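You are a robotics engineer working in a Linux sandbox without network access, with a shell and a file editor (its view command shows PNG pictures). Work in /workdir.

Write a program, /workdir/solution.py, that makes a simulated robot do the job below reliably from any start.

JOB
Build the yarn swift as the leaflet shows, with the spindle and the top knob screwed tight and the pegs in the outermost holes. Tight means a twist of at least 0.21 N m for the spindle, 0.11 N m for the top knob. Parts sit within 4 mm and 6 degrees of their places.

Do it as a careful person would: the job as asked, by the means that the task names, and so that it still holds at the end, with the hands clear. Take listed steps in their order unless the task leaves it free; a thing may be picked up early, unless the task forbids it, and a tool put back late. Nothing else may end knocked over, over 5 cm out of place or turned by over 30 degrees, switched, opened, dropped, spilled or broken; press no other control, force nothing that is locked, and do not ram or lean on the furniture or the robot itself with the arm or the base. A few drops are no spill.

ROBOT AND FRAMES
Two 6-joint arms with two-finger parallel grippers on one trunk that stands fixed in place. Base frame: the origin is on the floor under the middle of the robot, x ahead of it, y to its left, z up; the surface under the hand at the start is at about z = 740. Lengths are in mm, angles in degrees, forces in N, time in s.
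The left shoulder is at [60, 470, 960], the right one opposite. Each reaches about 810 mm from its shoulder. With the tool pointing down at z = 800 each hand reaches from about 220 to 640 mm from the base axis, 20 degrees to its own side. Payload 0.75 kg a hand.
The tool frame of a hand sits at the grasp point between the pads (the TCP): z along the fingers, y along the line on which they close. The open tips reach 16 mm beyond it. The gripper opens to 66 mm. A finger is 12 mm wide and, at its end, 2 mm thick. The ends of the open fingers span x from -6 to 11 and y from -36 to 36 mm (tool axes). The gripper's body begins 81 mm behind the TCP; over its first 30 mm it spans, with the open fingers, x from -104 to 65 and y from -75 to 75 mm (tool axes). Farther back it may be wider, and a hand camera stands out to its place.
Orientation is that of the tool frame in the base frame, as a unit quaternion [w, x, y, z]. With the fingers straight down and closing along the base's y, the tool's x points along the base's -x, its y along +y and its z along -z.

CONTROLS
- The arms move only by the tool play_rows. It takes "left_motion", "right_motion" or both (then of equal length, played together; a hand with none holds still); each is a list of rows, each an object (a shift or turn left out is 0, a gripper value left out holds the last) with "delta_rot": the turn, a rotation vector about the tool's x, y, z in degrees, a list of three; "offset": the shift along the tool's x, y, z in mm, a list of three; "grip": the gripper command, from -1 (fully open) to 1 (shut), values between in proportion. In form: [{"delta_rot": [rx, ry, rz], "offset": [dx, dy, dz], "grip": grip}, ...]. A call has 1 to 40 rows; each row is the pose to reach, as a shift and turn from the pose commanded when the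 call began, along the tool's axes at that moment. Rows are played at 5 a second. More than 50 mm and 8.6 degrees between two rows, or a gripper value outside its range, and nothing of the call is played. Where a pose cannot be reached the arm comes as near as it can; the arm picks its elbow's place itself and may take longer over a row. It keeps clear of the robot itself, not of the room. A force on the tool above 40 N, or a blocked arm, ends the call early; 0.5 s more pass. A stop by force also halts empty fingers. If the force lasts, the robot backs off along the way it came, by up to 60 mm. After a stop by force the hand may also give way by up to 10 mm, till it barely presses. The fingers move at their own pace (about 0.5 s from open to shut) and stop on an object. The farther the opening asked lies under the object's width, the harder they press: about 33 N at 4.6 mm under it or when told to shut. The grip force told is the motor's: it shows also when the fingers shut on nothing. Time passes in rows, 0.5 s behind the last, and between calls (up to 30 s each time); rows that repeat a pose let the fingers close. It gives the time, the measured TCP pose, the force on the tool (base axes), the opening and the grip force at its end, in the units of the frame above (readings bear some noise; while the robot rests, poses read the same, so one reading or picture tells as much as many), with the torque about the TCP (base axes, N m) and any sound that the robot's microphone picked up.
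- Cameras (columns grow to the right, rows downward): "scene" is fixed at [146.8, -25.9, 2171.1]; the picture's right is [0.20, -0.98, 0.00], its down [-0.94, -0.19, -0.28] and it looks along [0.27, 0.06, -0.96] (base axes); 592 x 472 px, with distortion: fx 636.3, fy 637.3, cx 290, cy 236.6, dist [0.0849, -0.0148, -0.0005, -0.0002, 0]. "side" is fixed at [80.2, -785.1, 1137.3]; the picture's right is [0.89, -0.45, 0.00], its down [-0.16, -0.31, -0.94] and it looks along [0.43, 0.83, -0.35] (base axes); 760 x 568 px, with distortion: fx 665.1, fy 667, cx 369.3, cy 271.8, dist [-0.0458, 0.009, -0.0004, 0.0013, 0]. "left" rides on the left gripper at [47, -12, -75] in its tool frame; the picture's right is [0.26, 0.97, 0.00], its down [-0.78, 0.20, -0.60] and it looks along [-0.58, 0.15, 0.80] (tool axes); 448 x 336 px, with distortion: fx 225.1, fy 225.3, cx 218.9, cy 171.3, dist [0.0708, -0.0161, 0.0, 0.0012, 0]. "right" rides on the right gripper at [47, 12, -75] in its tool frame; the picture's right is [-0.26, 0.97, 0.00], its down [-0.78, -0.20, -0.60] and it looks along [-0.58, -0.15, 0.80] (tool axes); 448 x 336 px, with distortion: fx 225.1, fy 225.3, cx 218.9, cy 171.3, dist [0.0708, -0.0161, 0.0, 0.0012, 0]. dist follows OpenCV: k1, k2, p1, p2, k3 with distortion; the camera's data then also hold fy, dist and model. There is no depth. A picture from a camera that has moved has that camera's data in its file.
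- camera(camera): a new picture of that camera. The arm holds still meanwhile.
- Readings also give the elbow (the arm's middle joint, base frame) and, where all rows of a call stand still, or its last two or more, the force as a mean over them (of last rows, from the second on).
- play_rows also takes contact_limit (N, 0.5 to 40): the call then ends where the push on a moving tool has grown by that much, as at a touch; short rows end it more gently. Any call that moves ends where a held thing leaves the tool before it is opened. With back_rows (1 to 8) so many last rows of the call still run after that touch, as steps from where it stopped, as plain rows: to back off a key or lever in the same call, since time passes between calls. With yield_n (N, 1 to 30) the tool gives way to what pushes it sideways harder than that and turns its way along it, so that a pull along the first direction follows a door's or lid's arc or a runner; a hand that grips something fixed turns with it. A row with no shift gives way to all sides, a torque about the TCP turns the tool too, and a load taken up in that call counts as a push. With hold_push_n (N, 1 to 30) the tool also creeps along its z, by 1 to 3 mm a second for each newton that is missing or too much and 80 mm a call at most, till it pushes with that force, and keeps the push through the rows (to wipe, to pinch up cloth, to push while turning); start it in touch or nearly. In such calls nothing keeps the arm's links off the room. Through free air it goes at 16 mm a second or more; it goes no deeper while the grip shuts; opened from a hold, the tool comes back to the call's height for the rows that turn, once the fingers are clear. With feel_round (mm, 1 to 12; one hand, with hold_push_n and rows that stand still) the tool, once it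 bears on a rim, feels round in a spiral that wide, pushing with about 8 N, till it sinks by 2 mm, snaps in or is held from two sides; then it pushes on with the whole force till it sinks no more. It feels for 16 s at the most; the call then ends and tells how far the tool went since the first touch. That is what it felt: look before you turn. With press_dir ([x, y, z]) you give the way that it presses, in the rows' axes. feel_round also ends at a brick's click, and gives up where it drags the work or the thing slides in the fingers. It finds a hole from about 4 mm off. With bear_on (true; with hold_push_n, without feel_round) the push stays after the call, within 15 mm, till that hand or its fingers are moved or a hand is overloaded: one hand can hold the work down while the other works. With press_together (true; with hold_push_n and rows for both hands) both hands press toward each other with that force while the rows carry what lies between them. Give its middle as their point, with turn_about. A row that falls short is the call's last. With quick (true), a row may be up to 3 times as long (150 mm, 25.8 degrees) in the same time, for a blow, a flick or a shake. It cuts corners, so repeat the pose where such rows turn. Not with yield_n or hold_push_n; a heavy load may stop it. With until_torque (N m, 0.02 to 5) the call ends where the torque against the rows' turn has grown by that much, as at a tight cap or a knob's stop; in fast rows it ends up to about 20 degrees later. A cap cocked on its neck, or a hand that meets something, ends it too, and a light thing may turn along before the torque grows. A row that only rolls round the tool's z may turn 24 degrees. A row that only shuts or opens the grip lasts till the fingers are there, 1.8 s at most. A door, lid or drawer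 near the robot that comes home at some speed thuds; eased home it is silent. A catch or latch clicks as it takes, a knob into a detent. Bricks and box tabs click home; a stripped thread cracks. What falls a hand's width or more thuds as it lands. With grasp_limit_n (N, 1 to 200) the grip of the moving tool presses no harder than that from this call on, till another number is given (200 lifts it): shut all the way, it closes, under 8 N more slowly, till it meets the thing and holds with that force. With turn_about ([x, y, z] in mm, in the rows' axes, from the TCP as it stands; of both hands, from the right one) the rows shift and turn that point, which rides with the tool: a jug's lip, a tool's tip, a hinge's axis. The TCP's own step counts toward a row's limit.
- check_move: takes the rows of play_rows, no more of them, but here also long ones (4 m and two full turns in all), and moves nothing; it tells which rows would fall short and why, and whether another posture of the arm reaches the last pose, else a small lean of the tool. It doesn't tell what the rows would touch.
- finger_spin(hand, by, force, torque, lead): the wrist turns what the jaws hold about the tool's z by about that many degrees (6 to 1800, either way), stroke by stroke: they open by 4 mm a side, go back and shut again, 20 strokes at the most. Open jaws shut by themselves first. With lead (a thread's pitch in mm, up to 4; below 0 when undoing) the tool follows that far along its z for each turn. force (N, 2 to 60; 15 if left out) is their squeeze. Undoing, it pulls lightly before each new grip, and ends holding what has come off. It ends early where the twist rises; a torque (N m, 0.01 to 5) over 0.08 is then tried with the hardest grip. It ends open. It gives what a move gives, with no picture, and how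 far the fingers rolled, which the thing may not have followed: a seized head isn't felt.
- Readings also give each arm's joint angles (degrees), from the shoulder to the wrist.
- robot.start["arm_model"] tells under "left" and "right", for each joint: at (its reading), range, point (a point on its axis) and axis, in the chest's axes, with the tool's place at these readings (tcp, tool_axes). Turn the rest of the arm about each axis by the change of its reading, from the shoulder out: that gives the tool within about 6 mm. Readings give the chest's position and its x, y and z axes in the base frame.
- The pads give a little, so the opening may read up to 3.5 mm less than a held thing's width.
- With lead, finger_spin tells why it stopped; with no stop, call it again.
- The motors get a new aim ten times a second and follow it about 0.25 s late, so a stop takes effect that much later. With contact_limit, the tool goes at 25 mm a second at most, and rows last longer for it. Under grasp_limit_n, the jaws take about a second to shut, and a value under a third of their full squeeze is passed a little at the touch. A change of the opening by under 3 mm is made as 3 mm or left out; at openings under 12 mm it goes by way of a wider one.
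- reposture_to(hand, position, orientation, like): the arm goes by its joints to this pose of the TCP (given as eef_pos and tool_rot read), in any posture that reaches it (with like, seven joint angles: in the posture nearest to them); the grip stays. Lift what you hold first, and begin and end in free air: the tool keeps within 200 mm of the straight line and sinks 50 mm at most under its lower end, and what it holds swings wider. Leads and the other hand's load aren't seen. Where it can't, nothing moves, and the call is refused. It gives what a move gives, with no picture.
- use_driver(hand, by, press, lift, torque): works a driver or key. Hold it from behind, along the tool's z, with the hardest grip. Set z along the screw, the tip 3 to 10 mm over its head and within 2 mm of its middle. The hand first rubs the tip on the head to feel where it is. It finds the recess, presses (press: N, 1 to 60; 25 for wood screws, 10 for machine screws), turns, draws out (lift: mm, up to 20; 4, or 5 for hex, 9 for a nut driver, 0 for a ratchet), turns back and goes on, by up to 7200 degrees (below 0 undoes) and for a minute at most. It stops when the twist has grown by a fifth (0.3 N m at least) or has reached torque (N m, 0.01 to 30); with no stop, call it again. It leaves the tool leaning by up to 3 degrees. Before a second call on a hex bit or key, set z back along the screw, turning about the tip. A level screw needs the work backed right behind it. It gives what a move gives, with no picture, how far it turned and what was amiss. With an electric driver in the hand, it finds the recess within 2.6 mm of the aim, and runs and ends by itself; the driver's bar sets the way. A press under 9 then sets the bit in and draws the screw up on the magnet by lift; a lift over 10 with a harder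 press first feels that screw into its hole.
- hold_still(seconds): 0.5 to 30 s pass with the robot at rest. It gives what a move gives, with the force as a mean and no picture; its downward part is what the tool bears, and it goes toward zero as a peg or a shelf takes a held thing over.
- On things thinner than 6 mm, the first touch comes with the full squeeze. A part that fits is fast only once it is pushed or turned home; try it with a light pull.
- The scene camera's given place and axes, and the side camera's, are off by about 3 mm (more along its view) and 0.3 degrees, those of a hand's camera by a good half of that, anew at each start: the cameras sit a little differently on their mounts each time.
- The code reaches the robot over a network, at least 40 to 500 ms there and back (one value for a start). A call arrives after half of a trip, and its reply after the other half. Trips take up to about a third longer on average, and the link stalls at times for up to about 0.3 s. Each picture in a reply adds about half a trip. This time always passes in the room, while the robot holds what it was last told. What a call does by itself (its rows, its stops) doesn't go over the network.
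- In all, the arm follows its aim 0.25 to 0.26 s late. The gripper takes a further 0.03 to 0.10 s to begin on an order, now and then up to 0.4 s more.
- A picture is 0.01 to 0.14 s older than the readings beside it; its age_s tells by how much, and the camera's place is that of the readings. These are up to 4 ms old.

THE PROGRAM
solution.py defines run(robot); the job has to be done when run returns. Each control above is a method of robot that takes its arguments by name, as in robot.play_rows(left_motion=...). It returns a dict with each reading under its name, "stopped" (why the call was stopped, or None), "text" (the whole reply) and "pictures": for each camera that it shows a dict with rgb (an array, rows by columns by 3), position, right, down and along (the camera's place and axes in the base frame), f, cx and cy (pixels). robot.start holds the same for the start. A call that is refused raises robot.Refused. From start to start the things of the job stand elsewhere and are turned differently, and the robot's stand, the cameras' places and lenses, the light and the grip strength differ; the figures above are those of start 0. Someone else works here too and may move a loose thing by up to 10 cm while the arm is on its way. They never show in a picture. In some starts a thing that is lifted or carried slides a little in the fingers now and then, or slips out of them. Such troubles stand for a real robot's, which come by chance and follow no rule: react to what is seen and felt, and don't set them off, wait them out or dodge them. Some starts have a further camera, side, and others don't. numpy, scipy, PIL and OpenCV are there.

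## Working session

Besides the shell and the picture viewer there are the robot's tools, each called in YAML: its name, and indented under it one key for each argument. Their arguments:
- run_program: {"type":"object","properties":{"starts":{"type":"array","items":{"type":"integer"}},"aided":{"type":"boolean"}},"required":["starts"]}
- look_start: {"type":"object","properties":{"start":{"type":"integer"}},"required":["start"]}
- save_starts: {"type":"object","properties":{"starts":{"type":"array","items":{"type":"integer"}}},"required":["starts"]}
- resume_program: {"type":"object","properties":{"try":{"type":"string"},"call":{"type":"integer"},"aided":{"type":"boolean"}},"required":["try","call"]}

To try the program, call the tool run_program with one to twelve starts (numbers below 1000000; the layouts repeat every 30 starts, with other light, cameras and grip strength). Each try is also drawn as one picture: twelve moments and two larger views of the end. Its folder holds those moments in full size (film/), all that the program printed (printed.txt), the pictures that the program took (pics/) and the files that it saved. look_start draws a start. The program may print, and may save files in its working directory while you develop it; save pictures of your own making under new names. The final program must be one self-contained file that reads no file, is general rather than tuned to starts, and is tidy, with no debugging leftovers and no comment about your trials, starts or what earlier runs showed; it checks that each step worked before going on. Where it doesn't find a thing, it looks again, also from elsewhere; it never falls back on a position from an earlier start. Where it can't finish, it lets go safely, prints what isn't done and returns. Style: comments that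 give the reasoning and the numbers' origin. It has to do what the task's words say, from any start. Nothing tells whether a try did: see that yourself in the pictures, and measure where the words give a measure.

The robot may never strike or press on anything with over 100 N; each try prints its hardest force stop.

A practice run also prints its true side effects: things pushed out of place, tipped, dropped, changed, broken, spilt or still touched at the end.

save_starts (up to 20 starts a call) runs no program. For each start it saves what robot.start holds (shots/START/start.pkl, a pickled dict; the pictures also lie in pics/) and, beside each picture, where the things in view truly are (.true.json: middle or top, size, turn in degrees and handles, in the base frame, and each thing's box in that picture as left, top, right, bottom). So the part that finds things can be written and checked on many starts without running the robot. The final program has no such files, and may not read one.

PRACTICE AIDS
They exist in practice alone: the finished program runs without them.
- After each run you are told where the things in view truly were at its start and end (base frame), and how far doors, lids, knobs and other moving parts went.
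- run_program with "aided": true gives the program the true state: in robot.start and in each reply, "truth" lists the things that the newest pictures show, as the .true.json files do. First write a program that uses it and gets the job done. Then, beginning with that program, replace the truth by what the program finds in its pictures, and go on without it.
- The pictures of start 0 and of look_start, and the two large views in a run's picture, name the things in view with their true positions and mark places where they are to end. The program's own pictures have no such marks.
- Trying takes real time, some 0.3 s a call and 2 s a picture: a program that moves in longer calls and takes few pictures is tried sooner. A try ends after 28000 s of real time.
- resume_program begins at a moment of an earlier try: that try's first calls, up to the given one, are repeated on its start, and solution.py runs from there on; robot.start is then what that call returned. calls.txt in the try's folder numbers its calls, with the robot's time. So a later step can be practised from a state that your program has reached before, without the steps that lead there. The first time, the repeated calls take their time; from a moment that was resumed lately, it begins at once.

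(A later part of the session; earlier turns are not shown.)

```bash
cd /workdir && cat src/f_survey.py src/g_grips.py
```

```text
# ---------------------------------------------------------------- finding the parts

def resting(kind, turn):
    """A shape turned by a rotation vector and set down with its middle over the origin."""
    corners = np.vstack([solid.corners for solid in SHAPES[kind]]) @ rot(turn).T
    return pose(-(corners.min(0) + corners.max(0) * [1, 1, 0]) / [2, 2, 1], rot(turn))


# How each kind may rest, the usual way first, and after how many degrees of yaw it looks the same again.
ATTITUDES = {kind: [(STILL, 180)] for kind in BARS + ("peg block",)}
ATTITUDES.update({"spindle block": [(STILL, 90)], "washer": [(STILL, 1)], "knob": [(STILL, 1)],
                  "spacer": [(STILL, 1), (resting("spacer", [0, 90, 0]), 180)],
                  "spindle": [(resting("spindle", [0, 90, 0]), 360)], "peg": [(resting("peg", [0, 88, 0]), 360)]})
# Views from a hand high over the table: the arm's swing toward the middle, the distance out, the hand's
# turn and its lean. They differ enough to tell the arm's errors apart.
OUTLOOKS = ((35, 300, 0, 0), (50, 380, 55, 0), (60, 450, -65, 0), (40, 470, 130, 10),
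            (20, 350, 45, -15), (65, 340, -20, 15), (45, 400, 0, -20))


def support(things):
    """The share of some things' outlines that the last fit found; a few points alone prove nothing."""
    return sum(thing.seen for thing in things) / max(8, sum(thing.expected for thing in things))


class Table(Cell):
    """The cell with its parts, and the ways to find them."""

    def __init__(self, robot):
        super().__init__(robot)
        # Large things come first: what is found hides its place from the later searches.
        kinds = ("peg block", "spindle block", "light arm", "dark arm", "foot bar", "base bar",
                 "spindle", "washer", "washer", "spacer", "knob", "peg", "peg", "peg", "peg")
        self.things = [Thing(self.belief, kind) for kind in kinds]
        self.part = {thing.kind: thing for thing in self.things}
        self.washers, self.pegs = ([t for t in self.things if t.kind == kind] for kind in ("washer", "peg"))
        self.base, self.dark = self.part["base bar"], self.part["dark arm"]
        self.low = self.high = None

    def family(self, thing):
        """A thing and all that is set on it."""
        return [thing] + [kin for t in self.things if t.parent is thing for kin in self.family(t)]

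    def hidden(self, view, but=()):
        return self.screens(view) + [item for thing in self.known() if thing not in but for item in thing.items()]

    def measure_table(self, view):
        """The extent of the green top, as far as the picture shows it."""
        plan = Plan(view, (100, -1000), (1200, 1000), self.screens(view), 5)
        green, seen = plan.layer(is_green(view.colour) * view.chance([TABLE], [WHITE, BLACK]), 0)
        # Its edges run along the base's axes: a row or column of the plan is on it if a sixth of it is green.
        rows, columns = (np.nonzero(green.sum(axis) > seen.sum(axis) / 6 + 3)[0] for axis in (1, 0))
        if not len(rows) or not len(columns):
            raise Trouble("the table is not seen")
        self.low, self.high = plan.cells[rows[0], columns[0]], plan.cells[rows[-1], columns[-1]]

    def find_leaflets(self, view):
        """A leaflet is a large white patch; the long side of it that faces the robot is its lower edge."""
        self.leaflets = []
        plan = Plan(view, self.low, self.high, self.hidden(view), 3)
        for patch in plan.patches(view.chance([WHITE, LIGHT], [TABLE]), 110 ** 2, 5):
            corners = cv2.approxPolyDP(cv2.convexHull(patch), 8, True)[:, 0].astype(float)
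            sides = [sorted(side, key=lambda p: p[1]) for side in zip(corners, np.roll(corners, 1, 0))]
            sides = [(a, b) for a, b in sides if b[1] - a[1] > max(60, 2 * abs(b[0] - a[0]))]
            if sides:
                a, b = min(sides, key=lambda side: side[0][0] + side[1][0] - 0.5 * norm(side[1] - side[0]))
                wedge = Solid([(x, y, z) for x, z in LEAFLET for y in (-12, norm(b - a) + 12)], WHITE, False)
                self.leaflets.append((wedge, pose([*a, TABLE_Z]) @ spin(heading(b - a) - 90)))

    def find_clutter(self, view):
        """Whatever else is on the table. One picture tells no height: anything but a small ring counts as tall."""
        plan, self.clutter = Plan(view, self.low + 8, self.high - 8, self.hidden(view), 3), []
        for patch in plan.patches(view.chance([DARK, LIGHT, WHITE, BRASS, BLUE], [TABLE, BLACK]), 22 ** 2):
            size = cv2.minAreaRect(patch)[1]
            if min(size) > 15:
                height = 190 if max(size) > 52 else 20
                corners = [(x, y, TABLE_Z + z) for x, y in cv2.boxPoints(cv2.minAreaRect(patch)) for z in (0, height)]
                self.clutter.append((Solid(corners, TABLE, False), STILL))

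    def suppose(self, thing, T):
        """Take a thing, with all that is set on it, to rest at T within 10 mm. The pegs come in their block."""
        thing.lay(T, 10)
        if thing.kind == "peg block":
            for peg, x in zip(self.pegs, BLOCK_PEGS):
                if peg.parent is thing:
                    peg.attach(thing, T @ pose([x, 0, 8]), [0.4, 0.4, 0.1, 0.5, 0.5, 0])
        for kin in self.family(thing):
            kin.known = True

    def find(self, view, thing, attitudes, low=-np.inf, high=np.inf):
        """Search a picture for a thing, by its colour and then its edges, wherever no known thing is."""
        low, high = np.maximum(low, self.low), np.minimum(high, self.high)
        screens = self.hidden(view, self.family(thing))
        plan = Plan(view, low, high, screens, 4.0 if thing.reach > 90 else 2.0)
        best, saved, notes = (0.22, None), self.belief.save(), []
        for rest, period in attitudes:
            # From above, a knob's head hides its boss.
            for score, T in plan.search(thing.solids[thing.kind == "knob":], rest, period, 3):
                if score > best[0]:
                    self.suppose(thing, T)
                    self.belief.fit(view, self.family(thing), screens, (6, 4, 3, 3))
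                    best = max(best, (score * thing.support, self.belief.save()), key=first)
                    notes.append((round(float(score), 2), round(float(thing.support), 2), thing.place[:2].round()))  # DEV
                    self.belief.restore(saved)
        LOG("find", thing.kind, bool(best[1]), notes)
        if best[1]:
            self.belief.restore(best[1])
        return thing.known

    def shown(self, view):
        """The known things of which a picture may show something."""
        camera = inverse(view.camera.pose)
        corner = math.atan(norm(view.size / 2 / view.focal)) + 0.1

        def in_view(thing):
            mid = apply(camera, thing.centre)
            return norm(mid) < thing.reach or math.acos(mid[2] / norm(mid)) < corner + math.asin(thing.reach / norm(mid))

        return [thing for thing in self.known() if in_view(thing)]

    def explain(self, view, groups, guesses=(), search=0, enough=0.6):
        """Fit a picture so that it shows each group of things; returns the least support, or 0 with nothing changed.

        The fit starts from the belief and then from each guess (frames and their states) till it shows
        `enough` of every group's outline. With `search`, the first group may be so many pixels off.
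        """
        screens, saved, best = self.screens(view), self.belief.save(), (0.4, None)
        for guess in [{}, *guesses]:
            for frame, state in guess.items():
                frame.state = state
            things = list(dict.fromkeys(self.shown(view) + sum(groups, [])))
            self.belief.fit(view, things, screens, (7, 5, 3, 3), groups[0], search)
            least = min(map(support, groups))
            # A lone bar's straight edges fit anywhere along it; only its holes place it.
            if any(len(group) == 1 and group[0].kind in BARS and group[0].blank for group in groups):
                least /= 2.5
            LOG("explain", [(g[0].kind, round(sum(t.seen for t in g)), round(sum(t.expected for t in g)), "blank" * int(g[0].blank)) for g in groups])
            best = max(best, (least, self.belief.save()), key=first)
            self.belief.restore(saved)
            if least >= enough:
                break
        if best[1]:
            self.belief.restore(best[1])
        SHOW(view, things, screens)
        return best[0] if best[1] else 0

    def outlooks(self, arm):
        """Pictures of the table from a hand, one after another."""
        inward = -np.sign(arm.shoulder[1])
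        self.park(self.other(arm))
        for swing, out, turn, lean in OUTLOOKS:
            place = arm.shoulder + bearing(inward * swing) * out + UP * 50
            self.travel(arm, tool_pose(place, inward * (swing + turn), lean), FULL_OPENING)
            yield self.view(arm.side)

    def calibrate(self, arm):
        """Learn an arm's errors from its camera's pictures of the things that the scene camera has placed."""
        good = 0
        for view in self.outlooks(arm):
            things, screens, saved = self.shown(view), self.screens(view), self.belief.save()
            # Six degrees of error are 24 px, and a roll moves the picture's corners as much again.
            for roll in (0, -4, 4) if good == 0 else (0,):
                arm.state[5] += roll
                self.belief.fit(view, things, screens, (14, 10, 7, 5, 3, 3), things, 36 if good < 2 else 16)
                LOG("calibrate", arm.side, roll, round(sum(t.seen for t in things)), round(sum(t.expected for t in things)), arm.state[:9])
                if sum(thing.seen for thing in things) > 40 and support(things) > 0.55:
                    good += 1
                    break
                self.belief.restore(saved)
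            SHOW(view, things, screens)
            if good == 4:
                break
        if good < 2:
            raise Trouble("the %s hand's camera does not show the parts as expected" % arm.side)

    def overview(self):
        for arm in self.arms:
            self.park(arm)
        return self.view("scene")

    def survey(self):
        view = self.overview()
        self.measure_table(view)
        for peg in self.pegs:
            peg.parent = self.part["peg block"]
        for thing in self.things:
            if thing.kind == "spindle":
                self.find_leaflets(view)       # before the small parts, which its figures could pass for
            if not thing.known and not thing.parent:
                self.find(view, thing, ATTITUDES[thing.kind][:1])
        self.find_clutter(view)
        SHOW(view, self.known(), self.screens(view))
        for arm in (self.right, self.left):
            self.calibrate(arm)

    def lose(self, thing):
        """A thing is not where it was thought to be."""
        thing.attach(None, thing.pose, np.zeros(6))
        thing.seated = thing.seated and len(self.family(thing)) > 1
        thing.tight = False
        for kin in self.family(thing):
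            kin.known = False

    def upper_cross(self):
        """The bars that show best where the swift's axis is, the lower of them first."""
        return [t for t in self.family(self.dark if self.dark.seated else self.base) if t.kind in BARS]

    def turned(self, frame, most, step):
        """Guesses in which a frame is turned about its own axis, the smallest turns first."""
        return [{frame: frame.state @ spin(sign * a)} for a in range(step, most + 1, step) for sign in (1, -1)]

    def find_swift(self, view):
        """Follow the swift, which may have been pushed by up to 100 mm (50 px) and whose arms turn freely."""
        cross = self.upper_cross()
        self.base.doubt([60, 60, 0, 0, 0, 5])
        cross[0].doubt([0, 0, 0, 0, 0, 5])
        if not self.explain(view, [cross], self.turned(cross[0], 90, 6), 54):
            raise Trouble("the swift is not seen")
        if cross[0] is not self.base:
            feet = [self.base, self.part["foot bar"]]
            self.explain(view, [feet, cross], [{self.base: self.base.state @ spin(a), self.dark: spin(-a) @ self.dark.state}
                                               for a in sorted(range(-42, 43, 6), key=abs)])

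    def refind(self, view, thing):
        """Search near where a thing last was, then everywhere."""
        attitudes, place = ATTITUDES[thing.kind], thing.centre[:2]
        near = place[0] > 0 and self.find(view, thing, attitudes, place - thing.reach - 130, place + thing.reach + 130)
        return near or self.find(view, thing, attitudes)

    def review(self):
        """Check everything against a picture from above, and find again what has been moved or dropped."""
        view = self.overview()
        saved, built = self.belief.save(), self.part["foot bar"].seated
        for thing in self.known():
            if not thing.parent:
                thing.doubt([1.5, 1.5, 0, 0, 0, 0.5])
        self.belief.fit(view, self.known(), self.screens(view), (3, 3, 3))
        SHOW(view, self.known(), self.screens(view))
        LOG("review", [(t.kind, round(t.seen), round(t.expected)) for t in self.known() if t.support < 0.6])
        doubtful = [thing for thing in self.known() if thing.expected > 4 and thing.support < 0.35]
        self.belief.restore(saved)             # the same picture again and again would only feign certainty
        for thing in doubtful:
            if not thing.parent and not (thing is self.base and built):
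                self.lose(thing)
        if built and set(doubtful) & set(self.upper_cross()):
            self.find_swift(view)
        for thing in self.things:
            if not thing.known and not thing.parent:
                self.refind(view, thing)
        self.find_clutter(view)

    def seek(self, thing):
        """Look from elsewhere for a thing that the scene camera does not show."""
        sides = (self.view(name) for name in self.cameras if name != "scene")
        for view in itertools.chain(sides, *map(self.outlooks, self.arms)):
            self.belief.fit(view, self.shown(view), self.screens(view), (7, 5, 3, 3))
            if self.refind(view, thing):
                return
        raise Trouble("the %s is nowhere to be seen" % thing.kind)


# ---------------------------------------------------------------- choosing grips

# Where each kind is gripped: the points (x, z) in it on which the pads may centre, and its width there.
# A bar is taken just beside its notch: the fingers stay clear of the bar that crosses it, and the
# camera sees its middle.
BITES = {"base bar": [(-38, 13, 44)], "foot bar": [(-38, 13, 44), (-48, 13, 44)],
         "dark arm": [(-30, 10, 34), (-42, 10, 34)], "light arm": [(-33, 10, 34), (-43, 10, 34)],
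         "spindle": [(0, 30, 29.5), (0, 56, 7.7)], "spacer": [(0, 11, 26)], "washer": [(0, 4.5, 32)],
         "knob": [(0, 18, 29.5)], "peg": [(0, 109, 19)]}
PAD_X, TIP_Z, TIP_HALF = 3.3, 16.0, 5.0        # the pad's middle line, the tip and half its width, tool axes
LEANS = (0, 12, -12, 24, -24, 34, -34, 45, -45, 52, -52)
MOST_LEAN = 57
ROLL = 16                              # with more, the upper finger would miss a bar's edge
RELAY = 2.5                            # what a change of grip on the table costs; a 40 degree lean costs 1
FLOOR_CELL = 5.0

# The tool's pose in the part's frame, the part's width, the opening on the way in, and the grip's own cost.
# A rough grip serves only from one place on the table to another.
Grip = collections.namedtuple("Grip", "tool width opening cost rough")


def backed(T, distance):
    return T @ pose([0, 0, -distance])


def lean(T):
    return 180 - tilt(T)


@functools.lru_cache(None)
def grips(kind):
    """The grips on a part. A round part may stand or lie, so it has them at every pitch.

    Far out or beside the robot's deck the jaws can't close level: a bar then has grips that are rolled
    about its length, and a lying round part shallow ones, with which the lower tip clears the table.
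    """
    height = max(solid.corners[:, 2].max() for solid in SHAPES[kind])
    radius = np.inf if kind in BARS else max(solid.corners[:, 0].max() for solid in SHAPES[kind])
    pitches = LEANS if kind in BARS else sorted({wrap(a + turn) for a in LEANS for turn in (0, 90, 180, 270)})
    part, result = Bodies([(solid, STILL) for solid in SHAPES[kind]]), []
    for (x, z, width), pitch in itertools.product(BITES[kind], pitches):
        sin, cos = abs(math.sin(math.radians(pitch))), abs(math.cos(math.radians(pitch)))
        # The tips pass the bite by up to 9 mm, but stay 2 mm off any face that the part may rest on.
        faces = [(z if abs(pitch) < 90 else height - z, cos, sin), (radius, sin, cos)]
        depth = min([9] + [(far - 2 - TIP_HALF * across) / along for far, along, across in faces if along > 0.5])
        ways = [(0, depth, 13, 0.8 * (width < 10))]
        if kind in BARS and abs(pitch) < 40:
            drop = (width / 2 + 7) * math.sin(math.radians(ROLL)) - 1
            ways += [(roll, min(depth, (z - 2 - TIP_HALF * sin) / cos) - drop / cos, 10, 1.2) for roll in (ROLL, -ROLL)]
        elif kind in ("spindle", "peg") and sin > 0.7:
            ways += [(0, 3, 10, 0.8)]
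        for roll, depth, spare, cost in ways:
            # The knob is turned as it is held, so it goes on the wrist's axis rather than the pad's middle.
            T = (pose([x, 0, z], rot([roll, 0, 0])) @ tool_pose([0, 0, 0], 0, pitch)
                 @ pose([0 if kind == "knob" and pitch == 0 else -PAD_X, 0, depth - TIP_Z]))
            hand = [(s, T @ pose([0, side * width / 2, 0])) for side in FINGERS for s in FINGERS[side]]
            if (depth > -0.5 and Bodies([(solid, T) for solid in HAND_BODY]).gap(part, 5) >= 5
                    and (width > 10 or Bodies(hand).gap(Bodies([(SHAPES[kind][1], STILL)]), 2) >= 2)):
                result.append(Grip(T, width, width + spare, cost, bool(roll)))
    return result


def alike(thing, at):
    """Poses in which a part looks as it does at `at`; in the first two, the jaws of its grips close level."""
    if thing.kind in BARS:
        turns = (0, 180)
    elif abs(at[2, 2]) > 0.7:
        turns = sorted(range(0, 360, 15), key=lambda turn: turn % 180)
    else:
        turns = [heading(at[2]) + roll + half for roll in (0, 12, -12, 24, -24, 36, -36) for half in (0, 180)]
    return [at @ spin(turn) for turn in turns]


def matched(thing, at, model):
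    """The pose, of those in which a part looks as it does at `at`, that is turned most like `model`."""
    M = at[:3, :3].T @ model[:3, :3]
    turn = heading([M[0, 0] + M[1, 1], M[1, 0] - M[0, 1]])
    return at @ spin(180 * round(turn / 180) if thing.kind in BARS else turn)


class Stance:
    """A part at one pose, and what it costs each hand to hold it there in each grip.

    The hand has to be able to `rise` from it; a `fine` stance, on the swift, asks for a better grip.
    """

    def __init__(self, cell, thing, at, rise=40, fine=False, most_lean=MOST_LEAN, besides=()):
        self.cell, self.thing, self.at, self.rise = cell, thing, at, rise
        self.copies, self.rated, self.care = alike(thing, at), {}, 2 if fine else 1
        self.obstacles = Bodies(cell.standing([thing]) + list(besides))
        # The least lean gives a lower bound of the cost, which spares most of the work.
        leans = {i: min(lean(T @ grip.tool) for T in self.copies[:2]) for i, grip in enumerate(grips(thing.kind))
                 if not (fine and grip.rough)}
        self.bounds = {(arm, i): self.care * (angle / 40) ** 2 + grips(thing.kind)[i].cost / 2
                       for i, angle in leans.items() for arm in cell.arms if angle < most_lean}

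    def grip(self, key):
        return grips(self.thing.kind)[key[1]]

    def hold(self, key):
        """The cost of a hand and grip (infinite if it won't do), and the part's pose as it is then turned."""
        if key not in self.rated:
            arm, grip = key[0], self.grip(key)
            solved = [(arm.solve(T @ grip.tool), T) for T in self.copies if lean(T @ grip.tool) < MOST_LEAN]
            solved = [((abs(q[3]) + abs(q[5])) / 400 + self.care * (lean(T @ grip.tool) / 40) ** 2 + grip.cost / 2, T)
                      for q, T in solved if q is not None]
            best = (np.inf, None)
            for cost, T in sorted(solved, key=first):
                if cost < best[0]:
                    best = min(best, (cost + self.strain(arm, T @ grip.tool, grip.opening), T), key=first)
            self.rated[key] = best
        return self.rated[key]

    def strain(self, arm, T, opening):
        """More near the joints' limits and near other things, at T and on the ways in and out."""
        joints = [arm.solve(aim) for aim in (T, raised(T, self.rise), backed(T, 60))]
        if any(q is None for q in joints):
            return np.inf
        joints = joints - arm.state[:6]
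        spare, room = np.minimum(joints - JOINT_LOW, JOINT_HIGH - joints).min(), 12
        if spare < 0 or Bodies(arm.hand_items(T, opening)).low[:, 2].min() < TABLE_Z + 0.5:
            return np.inf
        for q in joints:
            room = self.cell.room(arm, q, opening, [], self.obstacles, room, False)
            if room < 1:
                return np.inf
        return 1.5 * max(0, 1 - spare / 15) ** 2 + 2 * (1 - room / 12) ** 2

    def link(self, other, limit=np.inf):
        """The cheapest hand and grip that take the part from here to another stance: its cost and key."""
        best = (limit, None)
        for bound, key in sorted(((b + other.bounds[k], k) for k, b in self.bounds.items() if k in other.bounds), key=first):
            if bound < best[0] and self.hold(key)[0] + other.bounds[key] < best[0]:
                best = min(best, (self.hold(key)[0] + other.hold(key)[0], key), key=first)
        return best if best[1] else (np.inf, None)

    def ease(self):
        """The cost of the best hold here."""
        return self.link(self)[0] / 2

    def effort(self, other, limit=np.inf):
        """The cost of getting the part to another stance, directly or by setting it down once on the way."""
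        direct = self.link(other, limit)[0]
        # A peg would have to be laid down, and could roll away.
        if min(direct, limit) < RELAY or (self.thing.kind == "peg" and self.thing.parent):
            return direct
        return min(direct, RELAY + self.ease() + other.ease())


class Floor:
    """A map of the table that tells how far each place is from the nearest of some solids or from its edge."""

    def __init__(self, table, items, edge=0):
        self.low = table.low - 300
        free = np.zeros(np.int32((table.high + 300 - self.low) / FLOOR_CELL), np.uint8)
        (x0, y0), (x1, y1) = (self.cells(corner) for corner in (table.low - edge, table.high + edge))
        free[x0:x1, y0:y1] = 1
        for solid, T in items:
            cv2.fillConvexPoly(free, cv2.convexHull(self.cells(apply(T, solid.corners))[:, ::-1].copy()), 0)
        self.distance = cv2.distanceTransform(free, cv2.DIST_L2, 5) * FLOOR_CELL

    def cells(self, points):
        return np.round((points[..., :2] - self.low) / FLOOR_CELL).astype(np.int32)

    def room(self, places, outline):
        """For each place, the least distance of an outline's points when it is moved there."""
        i, j = np.moveaxis(self.cells(places[:, None, :2] + outline[:, :2]), -1, 0)
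        return self.distance[i.clip(0, self.distance.shape[0] - 1), j.clip(0, self.distance.shape[1] - 1)].min(1)


def footprint(items):
    """Points 12 mm apart round the shadow of some solids."""
    hull = cv2.convexHull(np.vstack([apply(T, s.corners)[:, :2] for s, T in items]).astype(np.float32))[:, 0]
    return np.vstack([np.linspace(a, b, int(norm(b - a) / 12) + 1, endpoint=False) for a, b in zip(hull, np.roll(hull, 1, 0))])
```

```bash
cd /workdir && cat src/h_hands.py src/i_fits.py
```

```text
# ---------------------------------------------------------------- taking up and setting down

class Hands(Table):
    """Taking parts up and setting them down."""
    reserved = []                          # the floor that the swift needs

    def spots(self, thing, near, besides):
        """Free resting poses for a part, the roomiest of those near a place first, and no two much alike."""
        floor = Floor(self, self.standing([thing]) + self.reserved + list(besides))
        places = np.array([(x, y, TABLE_Z) for x in np.arange(self.low[0], self.high[0], 15)
                           for y in np.arange(self.low[1], self.high[1], 15)])
        rest, period = ATTITUDES[thing.kind][0]
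        yaws = np.arange(0, period, 15 if thing.kind in BARS else 30)
        room = np.array([floor.room(places, footprint(thing.items(spin(yaw) @ rest))) for yaw in yaws])
        cost = (1 - np.minimum(room, 45) / 45) ** 2 + np.linalg.norm((places - near)[:, :2], axis=1) / 400
        cost[room < 15] = np.inf
        while cost.min() < np.inf:
            k, i = np.unravel_index(cost.argmin(), cost.shape)
            yield cost[k, i], pose(places[i]) @ spin(yaws[k]) @ rest
            cost[k, np.linalg.norm(places - places[i], axis=1) < 50] = np.inf

    def relay(self, start, goal, limit=np.inf, besides=()):
        """The best stance on the table by way of which a part gets to its goal, if it costs under `limit`."""
        best, near = (limit, None), (start.at[:3, 3] + goal.at[:3, 3]) / 2
        for n, (cost, at) in enumerate(self.spots(start.thing, near, besides)):
            if cost >= best[0] or n > (60 if best[1] or limit < np.inf else 400):
                break
            stance = Stance(self, start.thing, at, besides=besides)
            cost += goal.link(stance, best[0] - cost)[0]
            if cost < best[0]:
                best = min(best, (cost + start.link(stance, best[0] - cost)[0], stance), key=first)
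        return best[1]

    def sight(self, arm, thing):
        """Measure a resting part from where the hand is."""
        guesses = []
        if thing.parent:
            thing.root.doubt([2, 2, 0, 0, 0, 1])
        else:
            thing.lay(thing.pose, 5)
            if thing.kind in ("spindle", "peg"):       # from far, one end is easily taken for the other
                middle = apply(thing.pose, [0, 0, 29.6]) if thing.kind == "spindle" else thing.centre
                guesses = [{thing: nudge(thing.pose, np.r_[0, 0, 0, UP * 180], middle)}]
        before = thing.centre
        if not self.explain(self.view(arm.side), [[thing]], guesses, 16, 0.75):
            raise Trouble("the %s is not where it was" % thing.kind)
        LOG("sight", thing.kind, thing.centre - before)

    def tell_apart(self):
        """From far the spacer and the knob are both black discs: see which of them fits one in a close picture."""
        spacer, knob = self.part["spacer"], self.part["knob"]
        stance = min((Stance(self, thing, thing.pose) for thing in (spacer, knob)), key=Stance.ease)
        key = stance.link(stance)[1]
        if not key:
            raise Trouble("no hand reaches the spacer or the knob")
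        self.park(self.other(key[0]))
        self.travel(key[0], backed(stance.hold(key)[1] @ stance.grip(key).tool, 50), FULL_OPENING)
        view, saved, options = self.view(key[0].side), self.belief.save(), []
        far = (knob if stance.thing is spacer else spacer).pose
        for here, there in ((spacer, knob), (knob, spacer)):
            here.lay(stance.at, 5)
            there.lay(far, 5)
            options.append((self.explain(view, [[here]], search=16), self.belief.save()))
            self.belief.restore(saved)
        LOG("tell apart", [o[0] for o in options])
        if not max(options, key=first)[0]:
            raise Trouble("the spacer and the knob are not told apart")
        self.belief.restore(max(options, key=first)[1])

    def set_jaws(self, arm, opening):
        self.expect_free(self.call("play_rows", **{arm.side + "_motion": [{"grip": grip_for(opening)}]}))

    def between_jaws(self, arm):
        """Whether the opening fits the grip: the pads give by up to 3.5 mm, and a bar held aslant is wider."""
        return -4.5 < arm.opening - arm.grip.width < (7 if arm.grip.rough else 2)

    def shut_on(self, arm, thing, grip):
        arm.grip = grip
        self.set_jaws(arm, 0)
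        LOG("shut", thing.kind, arm.opening, grip.width)
        if not self.between_jaws(arm):
            raise Trouble("the %s is not between the jaws" % thing.kind)

    def clasp(self, arm, thing, grip):
        """Shut the jaws on a part, which centres it and, unless it jams aslant, squares it with the pads."""
        self.shut_on(arm, thing, grip)
        held, bite = inverse(arm.pose) @ thing.pose, np.array([PAD_X, 0, 10])
        if not grip.rough or arm.opening < grip.width + 1:
            across = held[:3, 1] if thing.kind in BARS else unit(np.cross(held[:3, 2], np.cross([0, 1, 0], held[:3, 2])))
            held = nudge(held, np.r_[0, 0, 0, np.degrees(np.cross(across, [0, np.sign(across[1]), 0]))], bite)
            held[1, 3] = 0
        arm.origin = thing.parent, thing.state
        arm.tool.attach(arm, arm.pose, np.zeros(6))
        thing.attach(arm.tool, arm.pose @ held, np.array([1.5, 0.5, 1.5, 1, 2.5, 1]) * (1 + 2 * grip.rough))
        arm.held, thing.seated = thing, False
        arm.lag_cov[1:3, 0, 0] += 0.3 ** 2

    def check_load(self, arm, *groups, guesses=()):
        """Measure the held part, which may have slid or pivoted between the pads, and what it is to meet."""
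        thing = arm.held
        if not self.between_jaws(arm):
            raise Trouble("the %s has left the jaws" % thing.kind)
        thing.doubt([2, 0.2, 2, 0.3, 3, 0.3])
        slides = [(x, 0, z, 0, 0, 0) for x, z in ((0, 5), (5, 0), (-5, 0), (10, 0), (-10, 0), (0, -5))]
        slides += [(0, 0, 0, 0, angle, 0) for angle in (7, -7, 14, -14, 22, -22)]
        slides = [{thing: nudge(thing.state, np.array(slide, float), np.array([PAD_X, 0, 8]))} for slide in slides]
        before = thing.state
        if not self.explain(self.view(arm.side), [[thing], *groups], [*guesses, *slides]):
            raise Trouble("the %s or its place is not seen as expected" % thing.kind)
        LOG("in hand", apply(thing.state, thing.mid) - apply(before, thing.mid), rotvec(thing.state[:3, :3] @ before[:3, :3].T))

    def reach_for(self, arm, thing, turned, grip):
        """Bring the open jaws round a part, looking twice on the way in."""
        def aim():
            T = matched(thing, thing.pose, turned)
            if apart(T, turned)[0] > 25 or apart(T, turned)[1] > 15:
                raise Trouble("the %s lies otherwise than was planned for" % thing.kind)
            return T @ grip.tool

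        self.park(self.other(arm))
        self.travel(arm, backed(aim(), 60), grip.opening)
        self.sight(arm, thing)
        self.glide(arm, backed(aim(), 25))
        self.sight(arm, thing)
        self.glide(arm, aim(), 8, 1.0)

    def pick(self, stance, key):
        arm, thing, turned = key[0], stance.thing, stance.hold(key)[1]
        self.reach_for(arm, thing, turned, stance.grip(key))
        thing.state = thing.state @ inverse(thing.pose) @ matched(thing, thing.pose, turned)
        self.clasp(arm, thing, stance.grip(key))
        self.glide(arm, raised(arm.pose, stance.rise), 10)
        self.check_load(arm)

    def carry(self, arm, T, height):
        """The tool's pose that has the held part `height` above T."""
        return raised(T, height) @ inverse(arm.held.state)

    def miss(self, arm, T):
        return (arm.pose @ arm.held.state)[:3, 3] - T[:3, 3]

    def release(self, arm, parent, T, sigma):
        thing = arm.held
        self.set_jaws(arm, arm.opening + 9)
        arm.held = None
        thing.attach(parent, T, sigma)
        self.glide(arm, backed(arm.pose, 45), 10)

    def set_down(self, arm, goal, parent=None):
        thing = arm.held
        self.travel(arm, self.carry(arm, goal, 40))
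        with contextlib.suppress(Trouble):         # seen or not, it is safest on the table
            self.check_load(arm)
        self.glide(arm, self.carry(arm, goal, 6), 10, 1.5)
        self.glide(arm, self.carry(arm, goal, -2.5), 3, free=False)
        LOG("down", self.miss(arm, goal))
        self.release(arm, parent, goal, [2, 2, 0.05, 0.02, 0.02, 1.5])
        self.sight(arm, thing)

    def resting_stance(self, thing):
        """A part where it is. One that is on the swift has to be lifted off the spindle."""
        on_swift = thing.parent and thing.root is self.base
        return Stance(self, thing, thing.pose, max(40, on_swift and TABLE_Z + ROD_TOP + 15 - thing.place[2] or 0))

    def shift(self, start, stance):
        key = start.link(stance)[1]
        LOG("shift", start.thing.kind, key[0].side, lean(start.hold(key)[1] @ start.grip(key).tool), start.grip(key)[1:], stance.at[:3, 3])
        self.pick(start, key)
        self.set_down(key[0], stance.hold(key)[1])

    def fetch(self, goal):
        """Get a part into a hand, in a grip that suits its goal; returns the arm and the goal as it is then turned."""
        thing = goal.thing
        for _ in range(3):
            start = self.resting_stance(thing)
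            cost, key = start.link(goal)
            stance = self.relay(start, goal, cost - 1.5) if start.effort(goal) < cost else None
            LOG("fetch", thing.kind, cost, key and (key[0].side, lean(start.hold(key)[1] @ start.grip(key).tool), start.grip(key)[1:]))
            if stance:
                self.shift(start, stance)
            elif key:
                self.pick(start, key)
                return key[0], goal.hold(key)[1]
            else:
                break
        raise Trouble("no hand can take the %s to its place" % thing.kind)


# ---------------------------------------------------------------- fitting and screwing

STROKE = 150                           # the wrist's turn to either side; its range is 175


class Fitter(Hands):
    """Putting parts into and onto one another."""

    def jolt(self):
        """The swift has been touched: it may have slid on the table, and its arms may have turned."""
        self.base.doubt([1.5, 1.5, 0, 0, 0, 2])
        if self.dark.seated:
            self.dark.doubt([0.2, 0.2, 0, 0.1, 0.1, 2])

    def watch(self, arm, thing):
        """Measure a part that sits on the swift, and the swift."""
        cross = self.upper_cross()
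        self.jolt()
        if not self.explain(self.view(arm.side), [cross, [thing]], self.turned(cross[0], 42, 7), 8):
            raise Trouble("the %s is not seen on the swift" % thing.kind)

    def align(self, arm):
        cross = self.upper_cross()
        self.check_load(arm, cross, guesses=self.turned(cross[0], 8, 4))

    def insert(self, arm, parent, seat, entry):
        """Lower the held part onto its seat, which it first touches from `entry` mm above."""
        thing = arm.held

        def lower(height, step, free=True):
            self.glide(arm, self.carry(arm, parent.pose @ seat, height), step, free=free)
            LOG("lower", height, self.miss(arm, parent.pose @ seat))
            return self.miss(arm, parent.pose @ seat)[2]

        self.travel(arm, self.carry(arm, parent.pose @ seat, entry + 28))
        self.align(arm)
        height = lower(entry + 12, 8)
        self.align(arm)
        # Only ever downward: a joint that reverses stands still within its friction for several mm.
        for hover in (7, 4, 2):
            height = lower(min(entry + hover, height - 1), 2)
        depth = min(entry, 6)
        stuck = lower(entry - 6, 2, False) > entry - depth / 2
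        # A push on an arm's end would tip the swift, so a peg is not felt in.
        if stuck and thing.kind != "peg":
            self.play(arm, [arm.command] * 3, hold_push_n=8, feel_round=4, press_dir=(-arm.pose[2, :3]).tolist())
            arm.resync()
            LOG("felt", self.miss(arm, parent.pose @ seat))
            stuck = self.miss(arm, parent.pose @ seat)[2] > entry - depth / 2
        if not stuck and entry > 8:
            lower(min(2, self.miss(arm, parent.pose @ seat)[2]), 5, False)
            stuck = lower(0 if thing.kind == "peg" else -3, 3, False) > 4.5
        self.jolt()
        if stuck:
            raise Trouble("the %s does not go into its place" % thing.kind)
        if thing.kind == "peg":
            self.align(arm)                # had it missed the hole, the swift would now be tipped

    def draw_off(self, arm):
        """Lift the held part straight up till it is clear of the swift."""
        rise = TABLE_Z + ROD_TOP + 15 - Bodies(arm.held.items()).low[:, 2].min()
        if rise > 5 and norm((arm.held.place - self.base.place)[:2]) < 230:
            self.glide(arm, raised(arm.pose, rise), 8)

    def mount(self, goal, parent, entry):
        """Fetch a part, put it on its seat, let go and see that it sits there."""
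        thing = goal.thing
        before = parent.pose
        arm, turned = self.fetch(goal)
        seat = inverse(before) @ turned
        for tries_left in (2, 1, 0):
            try:
                self.insert(arm, parent, seat, entry)
                break
            except Trouble as trouble:
                LOG("RETRY", trouble)
                if not tries_left or not self.between_jaws(arm):
                    raise
                self.draw_off(arm)
        if thing.kind == "knob":               # it only perches on the rod till its thread has taken
            self.stroke(arm, 3)
        self.press(arm, 0)
        self.release(arm, parent, parent.pose @ seat, [0.5, 0.5, 3, 1.5, 1.5, 2 if thing.kind in BARS else 0])
        self.watch(arm, thing)
        off = inverse(seat) @ thing.state
        LOG("seated", thing.kind, off[:3, 3], rotvec(off[:3, :3]))
        # A spindle that is not yet screwed in leans in its hole by up to 7 degrees.
        if norm(off[:3, 3]) > 4 or tilt(off) > (9 if thing.kind == "spindle" else 6):
            raise Trouble("the %s does not sit in its place" % thing.kind)
        thing.seated = True

    def swing(self, angle):
        """Turn the swift's arms, holding the upper one beside the spindle."""
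        bar = self.upper_cross()[-1]
        stance, options = Stance(self, bar, bar.pose, fine=True, most_lean=30), []
        steps = np.linspace(0, angle, int(abs(angle) / 4) + 2)
        for (key, cost), T in itertools.product(stance.bounds.items(), stance.copies):
            arm, grip = key[0], stance.grip(key)
            path = [arm.reach(backed(T @ spin(a) @ grip.tool, back), 2)
                    for a in np.linspace(0, angle, 10) for back in (0, 45)]
            if all(q is not None for q in path) and np.abs(np.diff(path, axis=0)).max() < 60:
                options.append((cost + stance.strain(arm, T @ grip.tool, grip.opening), arm, T, grip))
        cost, arm, turned, grip = min(options, key=first, default=(np.inf,) * 4)
        if cost == np.inf:
            raise Trouble("no hand can turn the swift's arms")
        self.reach_for(arm, bar, turned, grip)
        self.shut_on(arm, bar, grip)
        start, tool = bar.pose, inverse(bar.pose) @ arm.pose
        path = [arm.reach(start @ spin(a) @ tool) for a in steps[1:]]
        path = list(itertools.takewhile(lambda q: q is not None, path))
        reply = self.follow(arm, path or [arm.joints], free=False)
        self.dark.state = self.dark.state @ spin(heading((inverse(start) @ arm.pose @ inverse(tool))[:, 0]))
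        self.expect_free(reply)
        self.set_jaws(arm, grip.opening)
        self.glide(arm, backed(arm.pose, 45), 10)
        self.watch(arm, bar)

    def over_axis(self, arm, thing, height, wrist):
        """Joint readings with the wrist's axis on an upright part's, `height` above its grip."""
        place = apply(thing.pose, [0, 0, BITES[thing.kind][0][1]]) + UP * (height + TIP_Z - 8)
        q = arm.reach(tool_pose(place, heading(place - arm.shoulder)))
        if q is None:
            raise Trouble("the %s hand does not reach over the %s" % (arm.side, thing.kind))
        return np.r_[q[:5], wrist]

    def twist(self, arm, reply):
        """The torque that the wrist puts on what it holds."""
        return -np.dot(reply[arm.side + "_torque"], arm.pose[:3, 2])

    def stroke(self, arm, push):
        """Bear down and roll the wrist clockwise to its end; true if the thread stops it sooner or grows stiff."""
        q = arm.pressing(arm.joints, push)
        self.press(arm, push)
        angles = np.linspace(q[5], arm.sense * STROKE, int(abs(arm.sense * STROKE - q[5]) / 8) + 2)[1:]
        reply = self.follow(arm, [np.r_[q[:5], a] for a in angles], free=False, until_torque=0.12)
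        LOG("rolled", arm.joints[5], self.twist(arm, reply), reply[arm.side + "_contact_force"])
        if reply["stopped"] and "torque" not in reply["stopped"]:
            self.expect_free(reply)
        return bool(reply["stopped"]) or self.twist(arm, reply) > 0.22     # the wrist's own friction is 0.1

    def tighten(self, arm, torque, push):
        """Wind the soft wrist up in steps too small to overshoot, till it holds a torque twice running.

        Each reading is taken after a second's rest, in which the wrist's own friction dies away.
        """
        q, reading, held = arm.pressing(arm.joints, push), 0.0, 0
        while held < 2 and abs(q[5]) < JOINT_HIGH[5] and abs(q[5] - arm.joints[5]) < 8:
            q[5] += arm.sense * np.clip((torque + 0.1 - reading) / STIFFNESS[5], 0.6, 2)
            reply = self.follow(arm, [q] * 6, free=False)
            self.expect_free(reply)
            reading, steps = self.twist(arm, reply), abs(q[5] - self.began)
            LOG("tighten", reading, arm.joints[5], q[5], arm.opening, arm.pose[2, 3], reply[arm.side + "_contact_force"])
            held = held + 1 if reading >= torque else 0
            if steps > 50:
                break
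        return held == 2

    def screw(self, thing, seat, torque, push):
        """Run a part down its thread to a height over the base and tighten it, a stroke of the wrist at a time.

        The hand bears down as it turns, so that the table's friction holds the swift against the twist.
        """
        arm = min(self.arms, key=lambda a: norm((thing.place - a.shoulder)[:2]))
        start, opening = -arm.sense * STROKE, BITES[thing.kind][0][2] + 11
        self.park(self.other(arm))
        # The spindle's rod stands 76 mm above its grip.
        self.travel(arm, arm.truth(self.over_axis(arm, thing, 100 if thing.kind == "spindle" else 45, start))[0], opening)
        for height in (30,) + (0,) * 16:
            thing.doubt([0, 0, 1.5, 0.5, 0.5, 0])
            self.watch(arm, thing)
            aim = arm.truth(self.over_axis(arm, thing, height, start))[0]
            LOG("stroke", thing.state[2, 3], tilt(thing.state), aim[:3, 3] - arm.place, self.base.place, heading(self.base.pose[:, 0]))
            if apart(aim, arm.pose)[0] > 1.5:
                self.glide(arm, aim, 8, None if height else 1.2)
            if height:
                continue
            self.shut_on(arm, thing, Grip(None, BITES[thing.kind][0][2], opening, 0, False))
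            snug = self.stroke(arm, push / 2)
            self.began = arm.joints[5]
            tight = snug and self.tighten(arm, torque, push)
            self.press(arm, 0)
            self.set_jaws(arm, opening)
            if tight:
                thing.doubt([0, 0, 1.5, 0.5, 0.5, 0])
                self.watch(arm, thing)
                LOG("tight at", thing.state[2, 3])
                if thing.state[2, 3] > seat + 2:
                    raise Trouble("the %s binds before its seat" % thing.kind)
                thing.tight = True
                return self.glide(arm, raised(arm.pose, 100 if thing.kind == "spindle" else 45))
            self.expect_free(self.follow(arm, arm.rows([arm.joints, self.over_axis(arm, thing, 0, start)], 1.0)))
        raise Trouble("the %s does not come tight" % thing.kind)
```

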